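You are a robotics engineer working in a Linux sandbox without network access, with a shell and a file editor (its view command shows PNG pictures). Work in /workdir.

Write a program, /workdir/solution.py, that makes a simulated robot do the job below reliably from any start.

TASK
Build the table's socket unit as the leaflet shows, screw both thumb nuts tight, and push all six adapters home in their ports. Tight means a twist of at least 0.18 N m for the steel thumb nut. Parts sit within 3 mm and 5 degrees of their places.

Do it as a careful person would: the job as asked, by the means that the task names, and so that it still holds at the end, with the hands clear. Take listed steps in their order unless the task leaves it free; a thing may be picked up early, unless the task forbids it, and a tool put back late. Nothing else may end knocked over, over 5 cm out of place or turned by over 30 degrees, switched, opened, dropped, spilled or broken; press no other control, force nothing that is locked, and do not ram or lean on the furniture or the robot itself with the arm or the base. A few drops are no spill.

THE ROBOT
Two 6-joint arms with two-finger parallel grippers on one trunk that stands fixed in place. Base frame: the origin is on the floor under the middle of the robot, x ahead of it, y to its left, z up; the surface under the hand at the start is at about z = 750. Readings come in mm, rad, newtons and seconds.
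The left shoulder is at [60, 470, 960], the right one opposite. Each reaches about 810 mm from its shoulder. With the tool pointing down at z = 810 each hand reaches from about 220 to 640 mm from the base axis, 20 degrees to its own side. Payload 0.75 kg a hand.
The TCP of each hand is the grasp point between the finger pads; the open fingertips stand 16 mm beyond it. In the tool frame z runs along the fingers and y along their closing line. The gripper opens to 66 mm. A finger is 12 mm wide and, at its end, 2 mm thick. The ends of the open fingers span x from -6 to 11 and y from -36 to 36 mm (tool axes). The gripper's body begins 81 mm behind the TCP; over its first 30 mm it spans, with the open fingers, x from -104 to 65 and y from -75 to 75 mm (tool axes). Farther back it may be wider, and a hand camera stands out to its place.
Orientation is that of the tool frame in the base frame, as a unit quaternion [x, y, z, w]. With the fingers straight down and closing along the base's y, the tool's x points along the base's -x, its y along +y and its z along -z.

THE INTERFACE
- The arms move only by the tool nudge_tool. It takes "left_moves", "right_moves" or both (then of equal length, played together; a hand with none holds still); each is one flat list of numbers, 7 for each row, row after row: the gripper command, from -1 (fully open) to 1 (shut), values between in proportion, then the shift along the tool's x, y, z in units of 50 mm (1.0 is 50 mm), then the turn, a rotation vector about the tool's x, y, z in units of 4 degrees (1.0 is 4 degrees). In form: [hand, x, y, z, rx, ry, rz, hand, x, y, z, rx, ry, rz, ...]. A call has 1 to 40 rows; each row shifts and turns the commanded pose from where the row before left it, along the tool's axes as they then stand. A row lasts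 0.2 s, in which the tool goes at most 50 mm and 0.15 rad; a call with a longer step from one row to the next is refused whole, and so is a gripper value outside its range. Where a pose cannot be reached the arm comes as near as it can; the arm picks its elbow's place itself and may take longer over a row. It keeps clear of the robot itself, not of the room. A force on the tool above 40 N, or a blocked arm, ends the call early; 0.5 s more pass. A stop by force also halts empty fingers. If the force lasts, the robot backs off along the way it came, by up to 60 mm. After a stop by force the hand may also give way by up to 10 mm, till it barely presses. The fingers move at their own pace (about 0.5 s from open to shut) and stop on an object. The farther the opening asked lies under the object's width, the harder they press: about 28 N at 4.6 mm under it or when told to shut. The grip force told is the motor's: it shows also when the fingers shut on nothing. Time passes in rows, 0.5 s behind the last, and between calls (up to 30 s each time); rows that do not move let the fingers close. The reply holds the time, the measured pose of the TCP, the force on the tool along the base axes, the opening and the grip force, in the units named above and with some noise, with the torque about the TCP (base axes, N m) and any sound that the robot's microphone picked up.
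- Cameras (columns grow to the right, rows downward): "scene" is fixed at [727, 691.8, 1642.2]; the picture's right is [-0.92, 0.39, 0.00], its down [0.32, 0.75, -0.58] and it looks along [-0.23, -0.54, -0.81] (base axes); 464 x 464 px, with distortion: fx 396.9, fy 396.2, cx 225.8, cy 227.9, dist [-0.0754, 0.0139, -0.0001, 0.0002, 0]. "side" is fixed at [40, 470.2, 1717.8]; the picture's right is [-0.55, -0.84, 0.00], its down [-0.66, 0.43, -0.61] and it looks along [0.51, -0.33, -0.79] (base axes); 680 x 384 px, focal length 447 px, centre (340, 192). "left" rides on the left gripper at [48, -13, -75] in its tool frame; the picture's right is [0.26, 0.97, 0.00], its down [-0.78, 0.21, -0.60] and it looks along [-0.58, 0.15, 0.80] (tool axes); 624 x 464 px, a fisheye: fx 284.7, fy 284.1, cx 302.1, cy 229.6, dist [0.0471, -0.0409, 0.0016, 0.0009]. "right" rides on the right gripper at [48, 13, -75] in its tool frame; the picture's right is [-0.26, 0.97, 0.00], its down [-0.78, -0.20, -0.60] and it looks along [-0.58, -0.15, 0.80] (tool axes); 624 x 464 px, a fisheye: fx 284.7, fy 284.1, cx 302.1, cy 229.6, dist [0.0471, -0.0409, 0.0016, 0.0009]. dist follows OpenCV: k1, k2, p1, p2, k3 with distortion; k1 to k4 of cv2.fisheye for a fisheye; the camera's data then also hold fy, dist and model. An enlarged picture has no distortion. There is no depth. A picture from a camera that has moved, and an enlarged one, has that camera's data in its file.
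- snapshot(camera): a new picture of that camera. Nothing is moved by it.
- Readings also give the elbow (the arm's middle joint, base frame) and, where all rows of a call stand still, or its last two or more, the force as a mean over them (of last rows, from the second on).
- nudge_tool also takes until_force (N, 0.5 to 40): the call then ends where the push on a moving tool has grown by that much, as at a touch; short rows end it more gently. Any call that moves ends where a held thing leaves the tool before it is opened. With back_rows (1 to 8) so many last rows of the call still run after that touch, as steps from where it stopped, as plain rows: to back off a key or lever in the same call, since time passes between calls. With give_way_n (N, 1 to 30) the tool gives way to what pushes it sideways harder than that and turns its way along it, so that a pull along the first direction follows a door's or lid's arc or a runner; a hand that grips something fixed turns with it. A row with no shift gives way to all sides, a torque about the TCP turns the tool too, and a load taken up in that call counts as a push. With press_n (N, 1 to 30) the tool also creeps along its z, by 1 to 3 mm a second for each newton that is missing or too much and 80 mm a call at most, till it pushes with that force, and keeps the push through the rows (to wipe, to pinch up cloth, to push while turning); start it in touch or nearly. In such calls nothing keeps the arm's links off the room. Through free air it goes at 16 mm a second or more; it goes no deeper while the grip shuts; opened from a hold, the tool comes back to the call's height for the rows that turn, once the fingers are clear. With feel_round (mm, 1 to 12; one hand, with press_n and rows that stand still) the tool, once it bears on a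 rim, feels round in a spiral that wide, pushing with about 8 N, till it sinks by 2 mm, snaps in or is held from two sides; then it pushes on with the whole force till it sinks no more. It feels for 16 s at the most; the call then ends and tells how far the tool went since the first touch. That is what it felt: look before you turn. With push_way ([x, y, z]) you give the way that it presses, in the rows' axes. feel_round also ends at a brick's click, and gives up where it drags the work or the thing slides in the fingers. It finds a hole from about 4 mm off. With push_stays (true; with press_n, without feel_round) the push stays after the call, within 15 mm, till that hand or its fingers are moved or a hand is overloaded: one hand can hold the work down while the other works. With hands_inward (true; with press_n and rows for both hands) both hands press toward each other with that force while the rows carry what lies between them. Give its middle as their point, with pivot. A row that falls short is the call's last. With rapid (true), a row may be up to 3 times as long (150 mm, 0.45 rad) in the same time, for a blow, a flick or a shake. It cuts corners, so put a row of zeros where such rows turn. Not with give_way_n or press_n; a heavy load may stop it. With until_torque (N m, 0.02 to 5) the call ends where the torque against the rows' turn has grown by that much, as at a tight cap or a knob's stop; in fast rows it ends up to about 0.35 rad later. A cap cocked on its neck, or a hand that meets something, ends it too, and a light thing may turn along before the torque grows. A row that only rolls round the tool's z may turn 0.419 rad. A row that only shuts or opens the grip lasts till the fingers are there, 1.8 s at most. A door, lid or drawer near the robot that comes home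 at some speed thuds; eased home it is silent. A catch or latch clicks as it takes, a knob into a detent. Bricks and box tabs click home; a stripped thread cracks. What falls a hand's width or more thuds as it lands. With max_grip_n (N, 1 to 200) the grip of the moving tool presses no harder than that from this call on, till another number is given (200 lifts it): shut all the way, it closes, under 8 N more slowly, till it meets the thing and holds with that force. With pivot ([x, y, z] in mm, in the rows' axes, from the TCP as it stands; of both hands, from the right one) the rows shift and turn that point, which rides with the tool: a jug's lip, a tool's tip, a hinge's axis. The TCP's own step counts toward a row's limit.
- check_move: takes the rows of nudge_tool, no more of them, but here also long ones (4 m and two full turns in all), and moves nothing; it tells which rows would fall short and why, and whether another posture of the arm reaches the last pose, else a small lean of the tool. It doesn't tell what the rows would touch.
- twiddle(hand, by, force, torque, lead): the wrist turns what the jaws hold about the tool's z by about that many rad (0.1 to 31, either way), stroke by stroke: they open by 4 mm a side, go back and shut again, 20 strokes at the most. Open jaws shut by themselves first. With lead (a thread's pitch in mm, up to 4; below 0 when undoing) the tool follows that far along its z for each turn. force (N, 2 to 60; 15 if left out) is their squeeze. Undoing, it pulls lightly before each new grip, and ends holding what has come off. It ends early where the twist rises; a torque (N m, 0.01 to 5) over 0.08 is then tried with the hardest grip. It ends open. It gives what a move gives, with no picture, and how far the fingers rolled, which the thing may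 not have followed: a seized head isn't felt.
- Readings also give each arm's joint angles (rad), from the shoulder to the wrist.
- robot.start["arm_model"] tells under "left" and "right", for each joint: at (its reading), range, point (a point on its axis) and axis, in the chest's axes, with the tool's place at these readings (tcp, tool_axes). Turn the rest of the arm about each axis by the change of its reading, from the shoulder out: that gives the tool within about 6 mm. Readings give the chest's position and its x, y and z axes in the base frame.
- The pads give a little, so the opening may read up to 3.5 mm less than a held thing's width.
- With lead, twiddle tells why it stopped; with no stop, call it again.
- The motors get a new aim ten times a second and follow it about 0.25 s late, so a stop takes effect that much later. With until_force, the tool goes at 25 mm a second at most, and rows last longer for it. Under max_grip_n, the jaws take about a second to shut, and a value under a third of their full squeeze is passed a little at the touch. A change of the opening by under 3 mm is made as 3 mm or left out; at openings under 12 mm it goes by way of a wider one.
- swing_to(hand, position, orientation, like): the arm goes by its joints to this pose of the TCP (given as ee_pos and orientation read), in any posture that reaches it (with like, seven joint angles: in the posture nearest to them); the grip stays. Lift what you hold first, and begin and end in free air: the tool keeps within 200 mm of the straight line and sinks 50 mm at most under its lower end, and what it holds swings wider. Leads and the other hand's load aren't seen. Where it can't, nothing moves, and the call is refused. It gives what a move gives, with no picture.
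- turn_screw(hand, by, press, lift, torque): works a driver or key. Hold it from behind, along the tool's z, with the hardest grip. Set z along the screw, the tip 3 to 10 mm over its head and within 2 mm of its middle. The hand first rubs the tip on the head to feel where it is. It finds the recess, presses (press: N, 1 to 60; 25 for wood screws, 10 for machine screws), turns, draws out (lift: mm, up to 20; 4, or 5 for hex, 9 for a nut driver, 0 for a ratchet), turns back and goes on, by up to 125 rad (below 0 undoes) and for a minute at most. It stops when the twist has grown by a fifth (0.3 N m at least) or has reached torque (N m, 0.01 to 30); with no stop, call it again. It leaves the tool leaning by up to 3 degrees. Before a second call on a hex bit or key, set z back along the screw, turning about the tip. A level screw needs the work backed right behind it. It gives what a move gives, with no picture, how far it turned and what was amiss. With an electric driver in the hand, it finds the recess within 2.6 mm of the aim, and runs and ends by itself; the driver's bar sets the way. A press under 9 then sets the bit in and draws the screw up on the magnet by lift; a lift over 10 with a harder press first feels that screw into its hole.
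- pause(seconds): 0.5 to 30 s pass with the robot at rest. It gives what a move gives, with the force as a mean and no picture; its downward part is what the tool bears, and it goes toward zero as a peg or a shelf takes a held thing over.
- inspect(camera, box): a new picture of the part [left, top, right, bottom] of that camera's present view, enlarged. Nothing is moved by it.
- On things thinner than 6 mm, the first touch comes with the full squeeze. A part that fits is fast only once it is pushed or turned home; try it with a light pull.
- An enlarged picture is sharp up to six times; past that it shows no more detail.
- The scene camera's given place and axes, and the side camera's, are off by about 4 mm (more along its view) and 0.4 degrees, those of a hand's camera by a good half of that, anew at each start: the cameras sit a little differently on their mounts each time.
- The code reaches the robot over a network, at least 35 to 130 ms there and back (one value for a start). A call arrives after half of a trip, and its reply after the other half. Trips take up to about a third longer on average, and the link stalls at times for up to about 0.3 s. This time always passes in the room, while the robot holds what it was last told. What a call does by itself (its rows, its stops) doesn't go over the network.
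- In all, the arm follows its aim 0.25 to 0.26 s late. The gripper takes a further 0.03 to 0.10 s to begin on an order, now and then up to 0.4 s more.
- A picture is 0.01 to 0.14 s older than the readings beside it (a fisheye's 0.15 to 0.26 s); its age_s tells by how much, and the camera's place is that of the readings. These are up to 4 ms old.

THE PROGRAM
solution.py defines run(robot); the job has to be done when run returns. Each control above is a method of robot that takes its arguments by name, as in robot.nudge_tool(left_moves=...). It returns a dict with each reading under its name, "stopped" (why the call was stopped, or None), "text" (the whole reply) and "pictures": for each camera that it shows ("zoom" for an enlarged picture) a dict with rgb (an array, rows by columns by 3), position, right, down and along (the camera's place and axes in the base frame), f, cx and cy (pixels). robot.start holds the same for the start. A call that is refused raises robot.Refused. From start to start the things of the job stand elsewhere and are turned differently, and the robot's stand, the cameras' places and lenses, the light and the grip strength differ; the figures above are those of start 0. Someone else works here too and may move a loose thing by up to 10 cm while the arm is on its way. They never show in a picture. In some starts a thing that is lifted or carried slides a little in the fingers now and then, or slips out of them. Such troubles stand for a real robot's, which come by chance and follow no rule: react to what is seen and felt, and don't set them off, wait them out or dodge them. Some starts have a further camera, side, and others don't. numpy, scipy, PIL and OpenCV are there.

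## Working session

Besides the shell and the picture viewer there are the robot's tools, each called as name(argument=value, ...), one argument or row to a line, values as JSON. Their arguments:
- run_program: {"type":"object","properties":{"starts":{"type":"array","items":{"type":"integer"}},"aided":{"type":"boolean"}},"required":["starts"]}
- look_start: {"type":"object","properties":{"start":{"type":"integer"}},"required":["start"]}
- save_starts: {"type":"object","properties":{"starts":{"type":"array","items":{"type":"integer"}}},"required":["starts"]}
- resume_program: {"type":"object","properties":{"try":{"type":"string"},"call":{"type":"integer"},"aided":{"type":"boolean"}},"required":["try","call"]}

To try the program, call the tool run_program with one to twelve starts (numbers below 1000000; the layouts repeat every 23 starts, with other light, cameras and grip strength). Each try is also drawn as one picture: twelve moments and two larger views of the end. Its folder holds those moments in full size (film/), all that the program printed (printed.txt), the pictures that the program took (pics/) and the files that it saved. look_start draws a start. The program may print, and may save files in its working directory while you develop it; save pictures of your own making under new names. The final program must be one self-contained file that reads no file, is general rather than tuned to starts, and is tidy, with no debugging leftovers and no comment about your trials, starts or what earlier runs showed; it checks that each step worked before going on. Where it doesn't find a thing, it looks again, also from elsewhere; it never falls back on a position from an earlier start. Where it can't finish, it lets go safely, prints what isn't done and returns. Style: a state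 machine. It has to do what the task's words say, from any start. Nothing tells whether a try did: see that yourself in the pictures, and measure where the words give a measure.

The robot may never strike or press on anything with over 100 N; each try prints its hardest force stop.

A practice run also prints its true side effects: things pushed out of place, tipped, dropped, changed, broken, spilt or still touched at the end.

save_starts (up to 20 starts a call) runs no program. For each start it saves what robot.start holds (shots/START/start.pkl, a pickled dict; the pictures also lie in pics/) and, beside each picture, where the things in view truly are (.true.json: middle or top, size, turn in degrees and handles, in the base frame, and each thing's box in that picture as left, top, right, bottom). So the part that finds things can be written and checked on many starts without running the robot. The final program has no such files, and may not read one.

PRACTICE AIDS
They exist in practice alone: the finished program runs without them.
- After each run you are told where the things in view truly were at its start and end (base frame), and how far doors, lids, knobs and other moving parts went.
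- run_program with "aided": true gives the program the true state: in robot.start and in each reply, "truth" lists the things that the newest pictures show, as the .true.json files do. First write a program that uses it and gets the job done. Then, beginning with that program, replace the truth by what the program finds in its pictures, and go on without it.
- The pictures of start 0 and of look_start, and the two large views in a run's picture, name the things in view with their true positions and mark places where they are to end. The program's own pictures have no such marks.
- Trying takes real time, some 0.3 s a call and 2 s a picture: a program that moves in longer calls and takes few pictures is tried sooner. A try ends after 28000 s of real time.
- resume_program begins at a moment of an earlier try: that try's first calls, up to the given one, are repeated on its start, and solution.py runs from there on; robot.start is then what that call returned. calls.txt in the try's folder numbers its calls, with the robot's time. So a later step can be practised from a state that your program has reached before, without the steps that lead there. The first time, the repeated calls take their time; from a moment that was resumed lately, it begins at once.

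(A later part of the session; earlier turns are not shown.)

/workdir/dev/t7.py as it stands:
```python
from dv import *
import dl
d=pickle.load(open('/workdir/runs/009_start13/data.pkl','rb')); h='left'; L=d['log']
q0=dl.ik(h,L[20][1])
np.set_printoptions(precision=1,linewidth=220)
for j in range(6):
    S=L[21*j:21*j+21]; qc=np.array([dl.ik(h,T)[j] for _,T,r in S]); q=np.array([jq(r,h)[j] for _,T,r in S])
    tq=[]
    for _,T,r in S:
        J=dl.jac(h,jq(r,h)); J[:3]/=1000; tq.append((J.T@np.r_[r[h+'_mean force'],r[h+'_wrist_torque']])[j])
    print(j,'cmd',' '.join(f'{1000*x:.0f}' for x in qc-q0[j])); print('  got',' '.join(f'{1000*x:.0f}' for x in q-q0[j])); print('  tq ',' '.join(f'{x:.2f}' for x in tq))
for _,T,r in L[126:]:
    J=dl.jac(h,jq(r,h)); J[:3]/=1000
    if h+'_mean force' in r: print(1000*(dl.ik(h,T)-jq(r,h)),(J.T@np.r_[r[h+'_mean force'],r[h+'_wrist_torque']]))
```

```bash
cd /workdir/dev; sed -i "s/tq.append((J.T@np.r_\[r\[h+'_mean force'\]/tq.append((J.T@np.r_[r[h+'_wrist_force']/" t7.py; python3 t7.py
```

```text
0 cmd 2 5 7 10 7 5 2 0 -2 -5 -7 -10 -7 -5 -2 0 2 5 7 10 0
  got 3 3 7 10 10 10 5 2 0 -2 -5 -7 -7 -7 -5 0 2 2 5 9 0
  tq  -0.05 -0.03 -0.45 -0.33 -0.21 -0.14 0.23 0.36 0.00 0.54 0.62 0.56 0.31 -0.52 0.41 0.00 0.81 0.20 -0.05 0.14 0.24
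1 cmd 6 12 18 24 18 12 6 0 -6 -12 -18 -24 -18 -12 -6 0 6 12 18 24 0
  got 12 20 24 31 31 31 31 31 26 20 15 8 8 8 8 8 13 20 27 29 29
  tq  -1.90 -1.27 -1.55 -0.79 -0.17 1.09 0.37 1.20 0.90 1.88 1.76 1.38 0.62 0.16 0.55 -1.60 -1.80 -1.68 -0.18 -1.57 1.41
2 cmd 4 8 12 16 12 8 4 0 -4 -8 -12 -16 -12 -8 -4 0 4 8 12 16 0
  got 5 9 14 21 21 17 16 16 5 -0 -0 -2 -2 -2 -2 -2 9 12 19 19 14
  tq  -3.58 -2.19 -3.58 -3.53 2.47 2.81 -0.85 2.33 2.56 2.70 1.23 -0.13 -0.65 -1.61 -2.90 -2.87 -3.30 -2.72 -2.25 -2.10 1.23
3 cmd 4 8 12 16 12 8 4 0 -4 -8 -12 -16 -12 -8 -4 0 4 8 12 16 0
  got -0 -0 11 11 11 2 2 2 -7 -7 -7 -16 -16 -9 -9 -7 -7 -3 4 11 5
  tq  -0.23 -0.11 -0.04 -0.26 -0.14 0.04 -0.05 -0.13 -0.11 -0.11 0.08 0.08 0.03 -0.05 -0.18 -0.27 -0.16 -0.25 -0.18 -0.24 0.31
4 cmd 3 6 9 12 9 6 3 0 -3 -6 -9 -12 -9 -6 -3 0 3 6 9 12 0
  got 2 4 4 9 9 9 9 9 -2 -2 -2 -2 -2 -2 -2 2 2 2 4 4 2
  tq  -0.42 -0.51 -1.42 -1.15 -1.06 0.08 0.22 0.75 -1.06 -1.02 -0.05 1.43 -0.34 -0.14 -0.26 0.30 -1.03 -0.86 -0.10 -0.26 -0.49
5 cmd 4 8 12 16 12 8 4 0 -4 -8 -12 -16 -12 -8 -4 0 4 8 12 16 0
  got 1 1 1 1 1 1 3 -1 -2 -2 -13 -15 -15 -15 1 -2 -2 6 10 10 -1
  tq  0.01 -0.10 -0.09 -0.06 -0.10 -0.09 0.03 -0.04 0.09 0.08 -0.08 0.09 -0.03 -0.01 -0.03 -0.03 -0.07 0.04 0.05 -0.09 -0.05
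[ -1.1  -7.8   1.4   3.  -18.   -1.2] [-0.1 -1.   3.2  0.   2.9  0. ]
[ -1.1   0.8   1.8   3.  -28.   -1.2] [-0.1 -4.6  2.1  0.   3.6  0. ]
[ -1.1  10.5   1.9   3.  -36.9  -1.2] [-0.2 -8.9 -0.2 -0.   3.7 -0. ]
[ -1.1  20.4   1.8   5.  -44.6  -1.2] [ -0.2 -10.8   0.4  -0.    4.8   0. ]
[ -1.1   9.9  -0.5   7.  -54.8  -3.2] [-0.2  2.8  1.4 -0.1 -0.3 -0. ]
[  -1.1   98.4   12.3    7.  -138.1   -3.2] [-0.1  1.7  2.6 -0.1  1.1 -0. ]
[  -1.1   54.9   57.5    7.  -160.8   -3.2] [-0.1  3.   1.3  0.  -0.5  0.1]
```

```bash
cd /workdir && ls . src dev runs && wc -l src/* dev/*
```

```text
.:
build.py
dev
lt.py
montage.py
pics
runs
shots
solution.py
src
start0
v

dev:
__pycache__
ba.py
dl.py
dv.py
g1.pkl
g1.py
g2.pkl
g2.py
show.py
sol.py
t1.pkl
t1.py
t2.py
t3.py
t4.pkl
t4.py
t5.py
t6.py
t7.py

runs:
002_start1
004_start4
005_start0
006_start0
007_start13
007_start5
007_start7
008_start5
009_start13

src:
00_head.py
10_geometry.py
20_shapes.py
30_vision.py
      9 src/00_head.py
    115 src/10_geometry.py
    137 src/20_shapes.py
    240 src/30_vision.py
      0 dev/__pycache__
     60 dev/ba.py
     77 dev/dl.py
     20 dev/dv.py
     26 dev/g1.pkl
     43 dev/g1.py
     39 dev/g2.pkl
     43 dev/g2.py
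      7 dev/show.py
    507 dev/sol.py
   4607 dev/t1.pkl
     20 dev/t1.py
     40 dev/t2.py
     39 dev/t3.py
   1891 dev/t4.pkl
     12 dev/t4.py
      3 dev/t5.py
     18 dev/t6.py
     14 dev/t7.py
   7967 totalwc: dev/__pycache__: Is a directory
```

```bash
cd /workdir && cat src/00_head.py src/10_geometry.py src/20_shapes.py
```

```text
"""Builds the table socket unit."""
import itertools
from collections import namedtuple

import cv2
import numpy as np
from scipy.optimize import least_squares
from scipy.spatial import ConvexHull
from scipy.spatial.transform import Rotation
# ---------------------------------------------------------------- geometry

X, Y, Z = np.eye(3)
rad = np.radians


def rot(vector):
    return cv2.Rodrigues(np.asarray(vector, float))[0]


def rotvec(matrix):
    return Rotation.from_matrix(matrix[:3, :3]).as_rotvec()


def frame(rotation=None, origin=(0, 0, 0)):
    pose = np.eye(4)
    if rotation is not None:
        pose[:3, :3] = rotation
    pose[:3, 3] = origin
    return pose


def shift(x=0.0, y=0.0, z=0.0):
    return frame(None, (x, y, z))


def turn(axis, angle):
    return frame(rot(np.asarray(axis) * angle))


def inverse(pose):
    return frame(pose[:3, :3].T, -pose[:3, :3].T @ pose[:3, 3])


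def apply(pose, points):
    return np.asarray(points, float) @ pose[:3, :3].T + pose[:3, 3]


def moved(pose, step):
    """The pose carried along a step given in the outer axes."""
    return shift(*step) @ pose


def unit(vector):
    return vector / (np.linalg.norm(vector, axis=-1, keepdims=True) + 1e-12)


def norm(vector):
    return float(np.linalg.norm(vector))


def wrap(angle):
    return (angle + np.pi) % (2 * np.pi) - np.pi


def heading(vector):
    return np.arctan2(vector[1], vector[0])


def angle_between(a, b):
    return float(np.arccos(np.clip(unit(a) @ unit(b), -1, 1)))


def small_move(twist):
    """The pose change for six numbers: a rotation vector, then a shift."""
    return frame(rot(twist[:3]), twist[3:])


def twist_of(pose):
    return np.r_[rotvec(pose), pose[:3, 3]]


def adjoint(pose):
    """Carries twists from the pose's own axes into the outer ones."""
    rotation, (x, y, z) = pose[:3, :3], pose[:3, 3]
    out = np.zeros((6, 6))
    out[:3, :3] = out[3:, 3:] = rotation
    out[3:, :3] = np.array([[0, -z, y], [z, 0, -x], [-y, x, 0]]) @ rotation
    return out


def spread(pose, degrees, mm):
    """Covariance, in the outer axes, of an error about and along a pose's own axes."""
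    columns = adjoint(pose) * np.r_[rad(degrees) * np.ones(3), mm * np.ones(3)]
    return columns @ columns.T


def carried(pose, covariance):
    columns = adjoint(pose)
    return columns @ covariance @ columns.T


def between(a, b, part):
    """The pose that lies this part of the way from a to b."""
    step = inverse(a) @ b
    return a @ frame(rot(rotvec(step) * part), step[:3, 3] * part)


def box_corners(low, high):
    return np.array(list(itertools.product(*zip(low, high))), float)


def hull_planes(points, margin=0.0):
    """Rows (normal, offset) of the convex hull; inside, normal . x + offset < 0."""
    planes = np.unique(np.round(ConvexHull(points).equations, 5), axis=0)
    planes[:, 3] -= margin
    return planes


def box_planes(low, high):
    return np.r_[np.c_[-np.eye(3), low], np.c_[np.eye(3), -np.asarray(high, float)]]


def planes_in(pose, planes):
    return planes @ inverse(pose)
# ---------------------------------------------------------------- shapes of the things

HUES = {"red": 358, "orange": 24, "yellow": 48, "green": 128, "blue": 218}
TINTS = ["any", "dark", "light", *HUES]


class Shape:
    """A thing as the cameras see it: points along its edges, and the solids that hide them."""

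    def __init__(self, spacing):
        self.spacing = spacing
        self.solids = []
        self.boxes = []
        self._rows = []

    def _add(self, point, along, face_a, face_b, radius, flat, tint):
        self._rows.append(np.r_[point, unit(along), face_a, face_b, radius, flat, TINTS.index(tint)])

    def edge(self, a, b, face_a, face_b, tint="any", radius=0.0, flat=False, trim=0.0):
        """An edge between two faces. A flat one is the border of a mark: face_b points out of it."""
        a, b = np.array(a, float), np.array(b, float)
        a, b = a + trim * unit(b - a), b - trim * unit(b - a)
        count = max(2, round(norm(b - a) / self.spacing))
        for k in range(count):
            self._add(a + (b - a) * (k + 0.5) / count, b - a, face_a, face_b, radius, flat, tint)

    def mark(self, x, y, half_x, half_y, z, tint="any", trim=0.3):
        """A rectangle on a face that looks up."""
        for side in (-1, 1):
            self.edge((x - half_x, y + side * half_y, z), (x + half_x, y + side * half_y, z),
                      Z, side * Y, tint, flat=True, trim=trim)
            self.edge((x + side * half_x, y - half_y, z), (x + side * half_x, y + half_y, z),
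                      Z, side * X, tint, flat=True, trim=trim)

    def ring(self, x, y, z, radius, tint="any", count=12, face=Z, flat=True):
        for angle in np.arange(count) * 2 * np.pi / count:
            out = np.array([np.cos(angle), np.sin(angle), 0])
            self._add(np.array([x, y, z]) + radius * out, np.cross(Z, out), face, out, 0, flat, tint)

    def rod(self, x, y, z0, z1, radius, tint="any", solid=True):
        """The two outlines of an upright cylinder."""
        for side in (-1, 1):
            self.edge((x, y, z0), (x, y, z1), 0 * Z, 0 * Z, tint, radius=side * radius)
        if solid:
            self.solid((x - 0.7 * radius, y - 0.7 * radius, z0), (x + 0.7 * radius, y + 0.7 * radius, z1))

    def solid(self, low, high):
        self.solids.append(box_planes(np.add(low, 0.05), np.subtract(high, 0.05)))

    def block(self, low, high, tint="any", radius=0.0, foot=True):
        """A box whose edges are rounded by radius."""
        limits = np.array([np.add(low, radius), np.subtract(high, radius)], float)
        for along in range(3):
            first, second = (along + 1) % 3, (along + 2) % 3
            for i, j in itertools.product((0, 1), repeat=2):
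                face_a, face_b = np.eye(3)[first] * (2 * i - 1), np.eye(3)[second] * (2 * j - 1)
                if foot or min(face_a[2], face_b[2]) >= 0:
                    ends = limits.copy()
                    ends[:, first], ends[:, second] = limits[i, first], limits[j, second]
                    self.edge(ends[0], ends[1], face_a, face_b, tint, radius, trim=0.5)
        self.solid(np.add(low, 0.45 * radius), np.subtract(high, 0.45 * radius))
        self.boxes.append((np.array(low, float), np.array(high, float)))

    def done(self):
        rows = np.array(self._rows)
        self.points, self.along = rows[:, 0:3], rows[:, 3:6]
        self.face_a, self.face_b = rows[:, 6:9], rows[:, 9:12]
        self.radius, self.flat, self.tint = rows[:, 12], rows[:, 13] > 0, rows[:, 14].astype(int)
        return self

    def seen_from(self, eye):
        """The edges that face an eye: points, their ways, outward ways, tints, and which are creases."""
        view = unit(eye - self.points)
        a, b = (self.face_a * view).sum(1), (self.face_b * view).sum(1)
        rod = ~self.face_a.any(1)
        crease = (a > 0) & (b > 0) & ~self.flat
        keep = np.where(self.flat, a > 0.12, np.maximum(a, b) > 0.03) | rod
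        keep &= ~(crease & (self.radius > 1.0))
        out = unit(np.cross(self.along, view))
        lean = np.where(self.flat[:, None], self.face_b, self.face_a + self.face_b)
        out *= np.where(rod, np.sign(self.radius), np.sign((out * lean).sum(1)))[:, None]
        offset = np.where(crease[:, None], unit(lean), out)
        points = self.points + offset * np.abs(self.radius)[:, None]
        return points[keep], self.along[keep], out[keep], self.tint[keep], crease[keep]


def hidden(eye, points, solids):
    """Which points have one of the convex solids between them and the eye."""
    out = np.zeros(len(points), bool)
    for planes in solids:
        at_point = points @ planes[:, :3].T + planes[:, 3]
        slope = (planes[:, :3] @ eye + planes[:, 3]) - at_point
        crossing = -at_point / np.where(np.abs(slope) < 1e-9, 1e-9, slope)
        enter = np.where(slope < 0, crossing, 0).max(1)
        leave = np.where(slope < 0, 1, crossing).min(1)
        out |= np.maximum(enter, 0) < np.minimum(leave, 1)
    return out


# The housing's axes: origin on the table under its middle, x toward the orange bay, z up.
BAYS = {"black": -110.7, "white": -70.8, "red": -21.9, "blue": 18.0, "green": 48.9, "yellow": 79.8,
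        "orange": 110.7}
MODULE_WIDTH = {colour: 45.0 if colour in ("white", "red") else 27.0 for colour in BAYS}
RIM, STUD_X, COLLAR_TOP, STUD_TOP = 25.1, 142.9, 37.5, 59.6
LABEL_Y, LABEL_Z = -38.15, 3.6


def housing_shape(bays=True):
    shape = Shape(4.0)
    shape.block((-162.4, -44.8, 0), (162.4, 44.8, 3.3), foot=False)
    shape.block((-153.5, -26.15, 3.3), (153.5, 26.15, RIM), foot=False)
    for colour, x in BAYS.items():
        half = MODULE_WIDTH[colour] / 2
        if bays:
            shape.mark(x, 0, half + 0.7, 23.25, RIM)
        if colour != "black":
            shape.mark(x, LABEL_Y, half - 1.93, 5.1, LABEL_Z, "light" if colour == "white" else colour)
    for x in (-STUD_X, STUD_X):
        shape.rod(x, 0, RIM + 1, COLLAR_TOP, 7.0)
        shape.rod(x, 0, COLLAR_TOP + 4, STUD_TOP - 1, 3.0)
        shape.ring(x, 0, COLLAR_TOP, 7.0)
    return shape.done()


# One finger in the tool's axes, its y counted outward from half the opening.
FINGER_PIECES = [
    [(x, y, z) for xs, ys, z in (((-4.5, 5.5), (0, 2), 16), ((-20, 19), (4.5, 20), -39))
     for x in xs for y in ys],
    [(x, y, z) for xs, ys, z in (((-20, 19), (4.5, 20), -39), ((-24, 28), (5.5, 23), -50),
                                 ((-25, 29), (6, 23), -60), ((-19, 19), (7, 23), -81))
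     for x in xs for y in ys]]
FINGER_SOLIDS = [hull_planes(np.array(piece) * (1, side, 1), 1.5) for side in (-1, 1) for piece in FINGER_PIECES]


def finger_solids(opening):
    sides = (-1, -1, 1, 1)
    return [planes_in(shift(y=side * opening / 2), planes) for side, planes in zip(sides, FINGER_SOLIDS)]
```

```bash
cd /workdir && cat src/30_vision.py; cat build.py; cat dev/dl.py
```

```text
# ---------------------------------------------------------------- pictures and edge fitting

class Picture:
    """One picture with its lens. Colours are scaled so that the table top is about (1, 1, 1)."""

    def __init__(self, data, table_colour=None):
        self.f, self.fy = data["f"], data.get("fy", data["f"])
        self.centre = np.array([data["cx"], data["cy"]], float)
        self.lens, self.dist = data.get("model"), data.get("dist")
        axes = np.c_[data["right"], data["down"], data["along"]]
        self.told_pose = frame(Rotation.from_matrix(axes).as_matrix(), data["position"])
        self.pose = self.told_pose
        self.doubt = spread(self.pose, 0.4, 5.0)
        self.blockers = []
        rgb = np.asarray(data["rgb"], np.float32)
        self.table_colour = self._grey(rgb) if table_colour is None else table_colour
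        self.rgb = cv2.GaussianBlur(rgb, (0, 0), 0.6) / self.table_colour
        self.size = np.array(rgb.shape[1::-1])

    @staticmethod
    def _grey(rgb):
        pixels = rgb[::4, ::4].reshape(-1, 3)
        top = pixels.max(1)
        pixels = pixels[(top - pixels.min(1) < 0.22 * top) & (top > 0.55 * np.percentile(top, 97))]
        return np.median(pixels, axis=0).astype(np.float32) if len(pixels) > 50 else np.float32([140] * 3)

    def project(self, points):
        """Pixels of points given in the camera's axes."""
        xy, z = points[..., :2], points[..., 2:]
        if self.lens == "fisheye":
            radius = np.linalg.norm(xy, axis=-1, keepdims=True) + 1e-9
            angle = np.arctan2(radius, z)
            flat = xy / radius * angle * np.polyval([*self.dist[::-1], 1], angle ** 2)
        else:
            flat = xy / np.maximum(z, 1e-3)
            if self.lens:
                flat = flat * np.polyval([*self.dist[1::-1], 1], np.minimum((flat ** 2).sum(-1, keepdims=True), 1))
        return self.centre + flat * (self.f, self.fy)

    def pixels(self, points):
        return self.project(apply(inverse(self.pose), points))

    def rays(self, pixels):
        """Directions of pixels, in the room's axes."""
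        flat = (np.asarray(pixels, float) - self.centre) / (self.f, self.fy)
        bent = np.linalg.norm(flat, axis=-1, keepdims=True) + 1e-9
        true = bent
        if self.lens:
            terms = [*(self.dist[::-1] if self.lens == "fisheye" else self.dist[1::-1]), 1]
            for _ in range(8):
                true = bent / np.polyval(terms, true ** 2)
        angle = true if self.lens == "fisheye" else np.arctan(true)
        return np.concatenate([flat / bent * np.sin(angle), np.cos(angle)], -1) @ self.pose[:3, :3].T

    def on_level(self, pixels, z):
        """Where pixels meet the level z."""
        rays, eye = self.rays(pixels), self.pose[:3, 3]
        return eye + rays * (z - eye[2]) / np.minimum(rays[..., 2:], -0.02)

    def inside(self, pixels, margin=3):
        ok = ((pixels > margin) & (pixels < self.size - 1 - margin)).all(-1)
        if self.lens == "fisheye":
            ok &= np.linalg.norm(pixels - self.centre, axis=-1) < 1.07 * self.f
        return ok

    def shows(self, points, solids=()):
        """Which points of the room lie in the picture with nothing known before them."""
        local = apply(inverse(self.pose), points)
        return ((local[:, 2] > 5) & self.inside(self.project(local))
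                & ~hidden(np.zeros(3), local, self.blockers) & ~hidden(self.pose[:3, 3], points, solids))

    def colours(self, pixels):
        grid = np.asarray(pixels, np.float32)
        flat = grid.reshape(-1, grid.shape[-2], 2)
        return cv2.remap(self.rgb, flat, None, cv2.INTER_LINEAR,
                         borderMode=cv2.BORDER_REPLICATE).reshape(*grid.shape[:-1], 3)


def hue_and_depth(rgb):
    """Hue in degrees, and how deep the colour is (0 for grey)."""
    shape = rgb.shape[:-1]
    hsv = cv2.cvtColor(np.ascontiguousarray(rgb, np.float32).reshape(1, -1, 3), cv2.COLOR_RGB2HSV)[0]
    return hsv[:, 0].reshape(shape), (hsv[:, 1] * hsv[:, 2] / (hsv[:, 2] + 0.08)).reshape(shape)


def likeness(hue, depth, colour):
    """From 0 to 1: how well a hue and depth fit one of the parts' colours."""
    width = 14 if colour in ("red", "orange", "yellow") else 32
    off = np.abs((hue - HUES[colour] + 180) % 360 - 180)
    return np.clip((width - off) / (0.35 * width), 0, 1) * np.clip((depth - 0.14) / 0.14, 0, 1)


def edge_candidates(picture, pixels, normals, tints, creases, window, count=4):
    """Steps in colour along each normal: their offsets in pixels, and their strengths from 0 to 1."""
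    step = 0.5 if window < 6 else 1.0
    reach = np.arange(-window - 3, window + 3.01, step)
    line = pixels[:, None] + reach[None, :, None] * normals[:, None]
    side = normals[:, None, ::-1] * (1.3, -1.3)
    profile = (picture.colours(line - side) + picture.colours(line) + picture.colours(line + side)) / 3
    near, far = round(1 / step), round(2 / step)
    size = profile.shape[1] - 2 * far
    middle, before, after = (profile[:, k:k + size] for k in (far, 0, 2 * far))
    change = np.linalg.norm(profile[:, far + near:far + near + size] - profile[:, far - near:far - near + size], axis=2)
    contrast = change / (0.035 + 0.06 * middle.mean(2))
    strength = contrast ** 2 / (1 + contrast ** 2)
    hue, depth = hue_and_depth(profile)
    for index in np.unique(tints):
        rows, tint = tints == index, TINTS[index]
        if tint in HUES:
            like = likeness(hue[rows], depth[rows], tint)
            inner, outer = like[:, :size], like[:, 2 * far:]
            strength[rows] *= 0.02 + inner * np.where(creases[rows, None], 0.7 * outer, 1 - 0.65 * outer)
        elif tint != "any":
            rises = after[rows].sum(2) > before[rows].sum(2)
            strength[rows] *= np.where(creases[rows, None] | (rises == (tint == "dark")), 1, 0.1)
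    left, mid, right = change[:, :-2], change[:, 1:-1], change[:, 2:]
    strength = np.where((mid > left) & (mid >= right), strength[:, 1:-1], 0)
    offsets = reach[far + 1:-far - 1] + 0.5 * step * (left - right) / np.minimum(left - 2 * mid + right, -1e-6)
    best = np.argsort(-strength, axis=1)[:, :count]
    return np.take_along_axis(offsets, best, 1), np.take_along_axis(strength, best, 1)


Fit = namedtuple("Fit", "pose doubt support count evidence")
Fit.__doc__ = """A fitted pose and its covariance, the share of the edges in view that were found,
their number, and the information that the picture alone gives."""
EDGE_NOISE = 1.5


def fit_shape(picture, shape, pose, doubt, solids=(), tries=40, widest=45.0):
    """Moves a shape from a guessed pose in the room till its edges lie on the picture's.

    doubt is the covariance of the guess against the camera; solids may hide parts of the shape."""
    to_camera = inverse(picture.pose)
    first = local = to_camera @ pose
    columns = np.linalg.cholesky(carried(to_camera, doubt) + np.diag([1e-12] * 3 + [1e-8] * 3))
    blockers = picture.blockers + [planes_in(to_camera, planes) for planes in solids]
    random = np.random.default_rng(0)
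    z, window = np.zeros(6), None
    for stage in range(6):
        eye = inverse(local)[:3, 3]
        points, along, out, tints, creases = shape.seen_from(eye)
        spots = apply(local, points)
        pixels = picture.project(spots)
        keep = (spots[:, 2] > 5) & picture.inside(pixels)
        keep[keep] = ~hidden(eye, points[keep], shape.solids)
        keep[keep] = ~hidden(np.zeros(3), spots[keep], blockers)
        if keep.sum() < 8:
            return Fit(pose, doubt, 0.0, 0, np.zeros((6, 6)))
        spots, pixels, tints, creases = spots[keep], pixels[keep], tints[keep], creases[keep]
        slope = np.stack([picture.project(spots + 0.01 * axis) - pixels for axis in (X, Y, Z)], -1) / 0.01
        way, outward = (np.einsum("nij,nj->ni", slope, v[keep] @ local[:3, :3].T) for v in (along, out))
        normals = unit(way[:, ::-1] * (1, -1))
        normals *= np.where((normals * outward).sum(1) < 0, -1, 1)[:, None]
        pull = np.einsum("ni,nij->nj", normals, slope)
        plain = np.c_[np.cross(spots, pull), pull]
        rows = plain @ columns
        if window is None:
            window = float(np.clip(2.2 * np.percentile(np.linalg.norm(rows, axis=1), 70), 3.0, widest))
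        offsets, strengths = edge_candidates(picture, pixels, normals, tints, creases, window)
        starts = np.zeros((1, 6))
        if window > 5 and stage < 2:
            scale = 1.0 if stage == 0 else window / (2.2 * np.percentile(np.linalg.norm(rows, axis=1), 70))
            starts = np.r_[starts, random.normal(size=(tries, 6)) * min(scale, 1.0)]
        step, weights = settle_edges(rows, offsets, strengths, z, starts, window)
        z = z + step
        local = small_move(columns @ z) @ first
        if window <= 3.0 and stage > 0 and np.abs(rows @ step).max() < 1.0:
            break
        window = max(3.0, window / 2.5)
    information = (rows.T * weights) @ rows / EDGE_NOISE ** 2
    left = columns @ np.linalg.inv(information + np.eye(6)) @ columns.T
    back = adjoint(to_camera)
    evidence = back.T @ ((plain.T * weights) @ plain) @ back / EDGE_NOISE ** 2
    return Fit(picture.pose @ local, carried(picture.pose, left), float(weights.mean()), len(weights), evidence)


def settle_edges(rows, offsets, strengths, z, starts, window):
    """From several starts, the step that lays most edge points on candidates, and each point's weight."""
    steps = starts.copy()
    products = (rows[:, :, None] * rows[:, None, :]).reshape(len(rows), 36)
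    blur = max(window / 3.5, 0.8)
    last = max(window / 12, 0.8)
    while True:
        for _ in range(4):
            miss = offsets[None] - (steps @ rows.T)[:, :, None]
            near = strengths[None] * np.exp(-0.5 * np.minimum((miss / blur) ** 2, 30))
            total = near.sum(2)
            weights = total / (total + 0.15)
            mean_miss = (near * miss).sum(2) / (total + 1e-9)
            noise = max(EDGE_NOISE, 1.5 * blur) ** 2
            normal = (weights @ products).reshape(-1, 6, 6) / noise + np.eye(6)
            pull = (weights * mean_miss) @ rows / noise - (z + steps)
            steps = steps + np.linalg.solve(normal, pull[:, :, None])[:, :, 0]
        scores = np.log1p(np.minimum(total, 1) / 0.3).sum(1) - 1.0 * ((z + steps) ** 2).sum(1)
        order = np.argsort(-scores)
        if blur <= last:
            return steps[order[0]], np.minimum(weights[order[0]] * 1.15, 1)
        steps = steps[order[:max(3, len(order) // 3)]]
        blur = max(blur / 1.8, last)


def colour_blobs(picture, colour, least=6):
    """Patches of one of the parts' colours: (middle pixel, area, pixels) for each."""
    if not hasattr(picture, "hues"):
        picture.hues = hue_and_depth(picture.rgb)
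    mask = (likeness(*picture.hues, colour) > 0.6).astype(np.uint8)
    count, labels, stats, middles = cv2.connectedComponentsWithStats(mask, connectivity=4)
    blobs = []
    for k in range(1, count):
        left, top, width, height, area = stats[k]
        if area >= least:
            rows, cols = np.nonzero(labels[top:top + height, left:left + width] == k)
            blobs.append((middles[k], area, np.c_[cols + left, rows + top]))
    return blobs


def label_rows(picture, table_z):
    """Guesses of the housing's pose from rows of coloured patches that are spaced like its labels."""
    patches = {}
    for colour in HUES:
        spots = [picture.on_level(middle, table_z + LABEL_Z) for middle, _, _ in colour_blobs(picture, colour)]
        patches[colour] = np.array([s[:2] for s in spots if 250 < s[0] < 850 and abs(s[1]) < 500]).reshape(-1, 2)
    guesses = []
    for one, two in itertools.combinations(sorted(HUES, key=BAYS.get), 2):
        for a, b in itertools.product(patches[one], patches[two]):
            way = (b - a) / (BAYS[two] - BAYS[one])
            if not 0.75 < norm(way) < 1.3:
                continue
            misses = [np.linalg.norm(spots - (a + way * (BAYS[colour] - BAYS[one])), axis=1).min(initial=99)
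                      for colour, spots in patches.items()]
            score = sum(max(0.0, 1 - miss / 9) for miss in misses)
            if score > 2.3:
                origin = (a + b) / 2 - unit(way) * (BAYS[one] + BAYS[two]) / 2
                pose = shift(*origin, table_z) @ turn(Z, heading(way)) @ shift(y=-LABEL_Y)
                guesses.append((score, pose))
    kept = []
    for _, pose in sorted(guesses, key=lambda guess: -guess[0]):
        if all(norm(pose[:2, 3] - other[:2, 3]) > 15 for other in kept):
            kept.append(pose)
    return kept[:3]
import glob,sys
src='\n\n'.join(open(f).read() for f in sorted(glob.glob('/workdir/src/*.py')))
open('/workdir/dev/sol.py','w').write(src)
if 'final' in sys.argv: open('/workdir/solution.py','w').write(src)
"""development helpers"""
import numpy as np, pickle, cv2
from scipy.spatial.transform import Rotation as Rot
np.set_printoptions(suppress=True,linewidth=170,precision=3)
def rv(v): return Rot.from_rotvec(v).as_matrix()
def lg(R): return Rot.from_matrix(R).as_rotvec()
def T_(R=np.eye(3),p=(0,0,0)):
    T=np.eye(4); T[:3,:3]=R; T[:3,3]=p; return T
def inv(T): return T_(T[:3,:3].T,-T[:3,:3].T@T[:3,3])
def Rz(a): return rv([0,0,a])
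def Ry(a): return rv([0,a,0])
def Rx(a): return rv([a,0,0])
DOWN=np.diag([-1.,1,-1])
rad=np.radians
def toolR(yaw,tilt): 
    "yaw: direction of tool -x; tilt>0 points fingers toward that direction"
    return Rz(rad(yaw))@Ry(-rad(tilt))@DOWN
SH={'left':np.array([60,470,960.]),'right':np.array([60,-470,960.])}
SG={'left':-1,'right':1}
L1=np.hypot(300,60); A1=np.arctan2(60,300); L2=300.; L3=199.7
def fk(h,q,all=False):
    s=SG[h]
    R1=Rz(s*q[0]); R2=R1@Ry(q[1]); e=SH[h]+R2@[60,0,300]; R3=R2@Ry(q[2]); w=e+R3@[0,0,L2]
    R4=R3@Rz(s*q[3]); R5=R4@Ry(q[4]); R6=R5@Rz(s*q[5])
    T=T_(R6,w+R6@[0,0,L3])
    if all: return T,[SH[h],SH[h],e,w,w,w],[s*R1[:,2],R1[:,1],R1[:,1],s*R3[:,2],R4[:,1],s*R5[:,2]]
    return T
def jac(h,q):
    T,P,A=fk(h,q,True)
    return np.array([np.r_[np.cross(a,T[:3,3]-p),a] for p,a in zip(P,A)]).T
def ik(h,T,flip=False):
    s=SG[h]; w=T[:3,3]-T[:3,2]*L3-SH[h]
    az=np.arctan2(w[1],w[0]); d=np.linalg.norm(w)
    if d>L1+L2: return None
    b=np.arccos((d*d-L1*L1-L2*L2)/(2*L1*L2))
    up=np.arctan2(np.hypot(w[0],w[1]),w[2])-np.arctan2(L2*np.sin(b),L1+L2*np.cos(b))
    q1=up-A1; q2=b+A1
    M=(Rz(az)@Ry(q1+q2)).T@T[:3,:3]
    sg=-1 if flip else 1
    q4=sg*np.arccos(np.clip(M[2,2],-1,1)); q3=np.arctan2(sg*M[1,2],sg*M[0,2]); q5=np.arctan2(sg*M[2,1],-sg*M[2,0])
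    return np.array([s*az,q1,q2,s*q3,q4,s*q5])
def pose(r,h): return T_(Rot.from_quat(r[h+'_orientation']).as_matrix(),r[h+'_ee_pos'])
def joints(r,h): return np.delete(np.array(r[h+'_joint angles']),2)
class Bot:
    def __init__(s,robot):
        s.robot=robot; s.r=robot.start; s.cmd={h:pose(s.r,h) for h in SH}; s.g={h:-1. for h in SH}; s.log=[]; s.pics=[]
    def rows(s,h,T,v=30,w=0.1,n=None):
        A=s.cmd[h]; D=inv(A)@T; a=lg(D[:3,:3])
        n=n or max(1,int(np.ceil(max(np.linalg.norm(D[:3,3])/v,np.linalg.norm(a)/w))))
        out=[];prev=np.eye(4)
        for i in range(1,n+1):
            N=T_(rv(a*i/n),D[:3,3]*i/n); E=inv(prev)@N; prev=N
            out.append([s.g[h],*(E[:3,3]/50),*(lg(E[:3,:3])/rad(4))])
        return out
    def go(s,h,T,v=30,w=0.1,n=None,hold=0,**kw):
        rows=s.rows(h,T,v,w,n)+[[s.g[h],0,0,0,0,0,0]]*hold
        for i in range(0,len(rows),40):
            s.r=s.robot.nudge_tool(**{h+'_moves':[float(x) for r in rows[i:i+40] for x in r]},**kw)
            if s.r['stopped']: print('STOP',s.r['stopped']); break
        s.cmd[h]=T.copy(); s.note(h); return s.r
    def note(s,h): s.log.append((h,s.cmd[h].copy(),{k:v for k,v in s.r.items() if k!='pictures'}))
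    def grip(s,h,g,**kw):
        s.g[h]=g; s.r=s.robot.nudge_tool(**{h+'_moves':[g,0,0,0,0,0,0]},**kw); return s.r
    def snap(s,c,box=None):
        p=s.robot.snapshot(camera=c)['pictures'][c] if box is None else s.robot.inspect(camera=c,box=[int(b) for b in box])['pictures']['zoom']
        s.pics.append((c,p,{k:v for k,v in s.r.items() if k!='pictures'})); return p
    def save(s): pickle.dump({'log':s.log,'pics':s.pics},open('data.pkl','wb'))
def project(p,X):
    X=np.atleast_2d(X)-p['position']; x=X@p['right']; y=X@p['down']; z=X@p['along']
    m=p.get('model'); k=p.get('dist')
    if m=='fisheye':
        r=np.hypot(x,y)+1e-9; t=np.arctan2(r,z); t2=t*t; d=t*(1+t2*(k[0]+t2*(k[1]+t2*(k[2]+t2*k[3])))); u,v=x/r*d,y/r*d
    else:
        u,v=x/z,y/z
        if m:
            r2=u*u+v*v; g=1+r2*(k[0]+r2*(k[1]+r2*k[4])); u,v=u*g+2*k[2]*u*v+k[3]*(r2+2*u*u),v*g+k[2]*(r2+2*v*v)+2*k[3]*u*v
    return np.c_[p['cx']+p['f']*u,p['cy']+p.get('fy',p['f'])*v]
```

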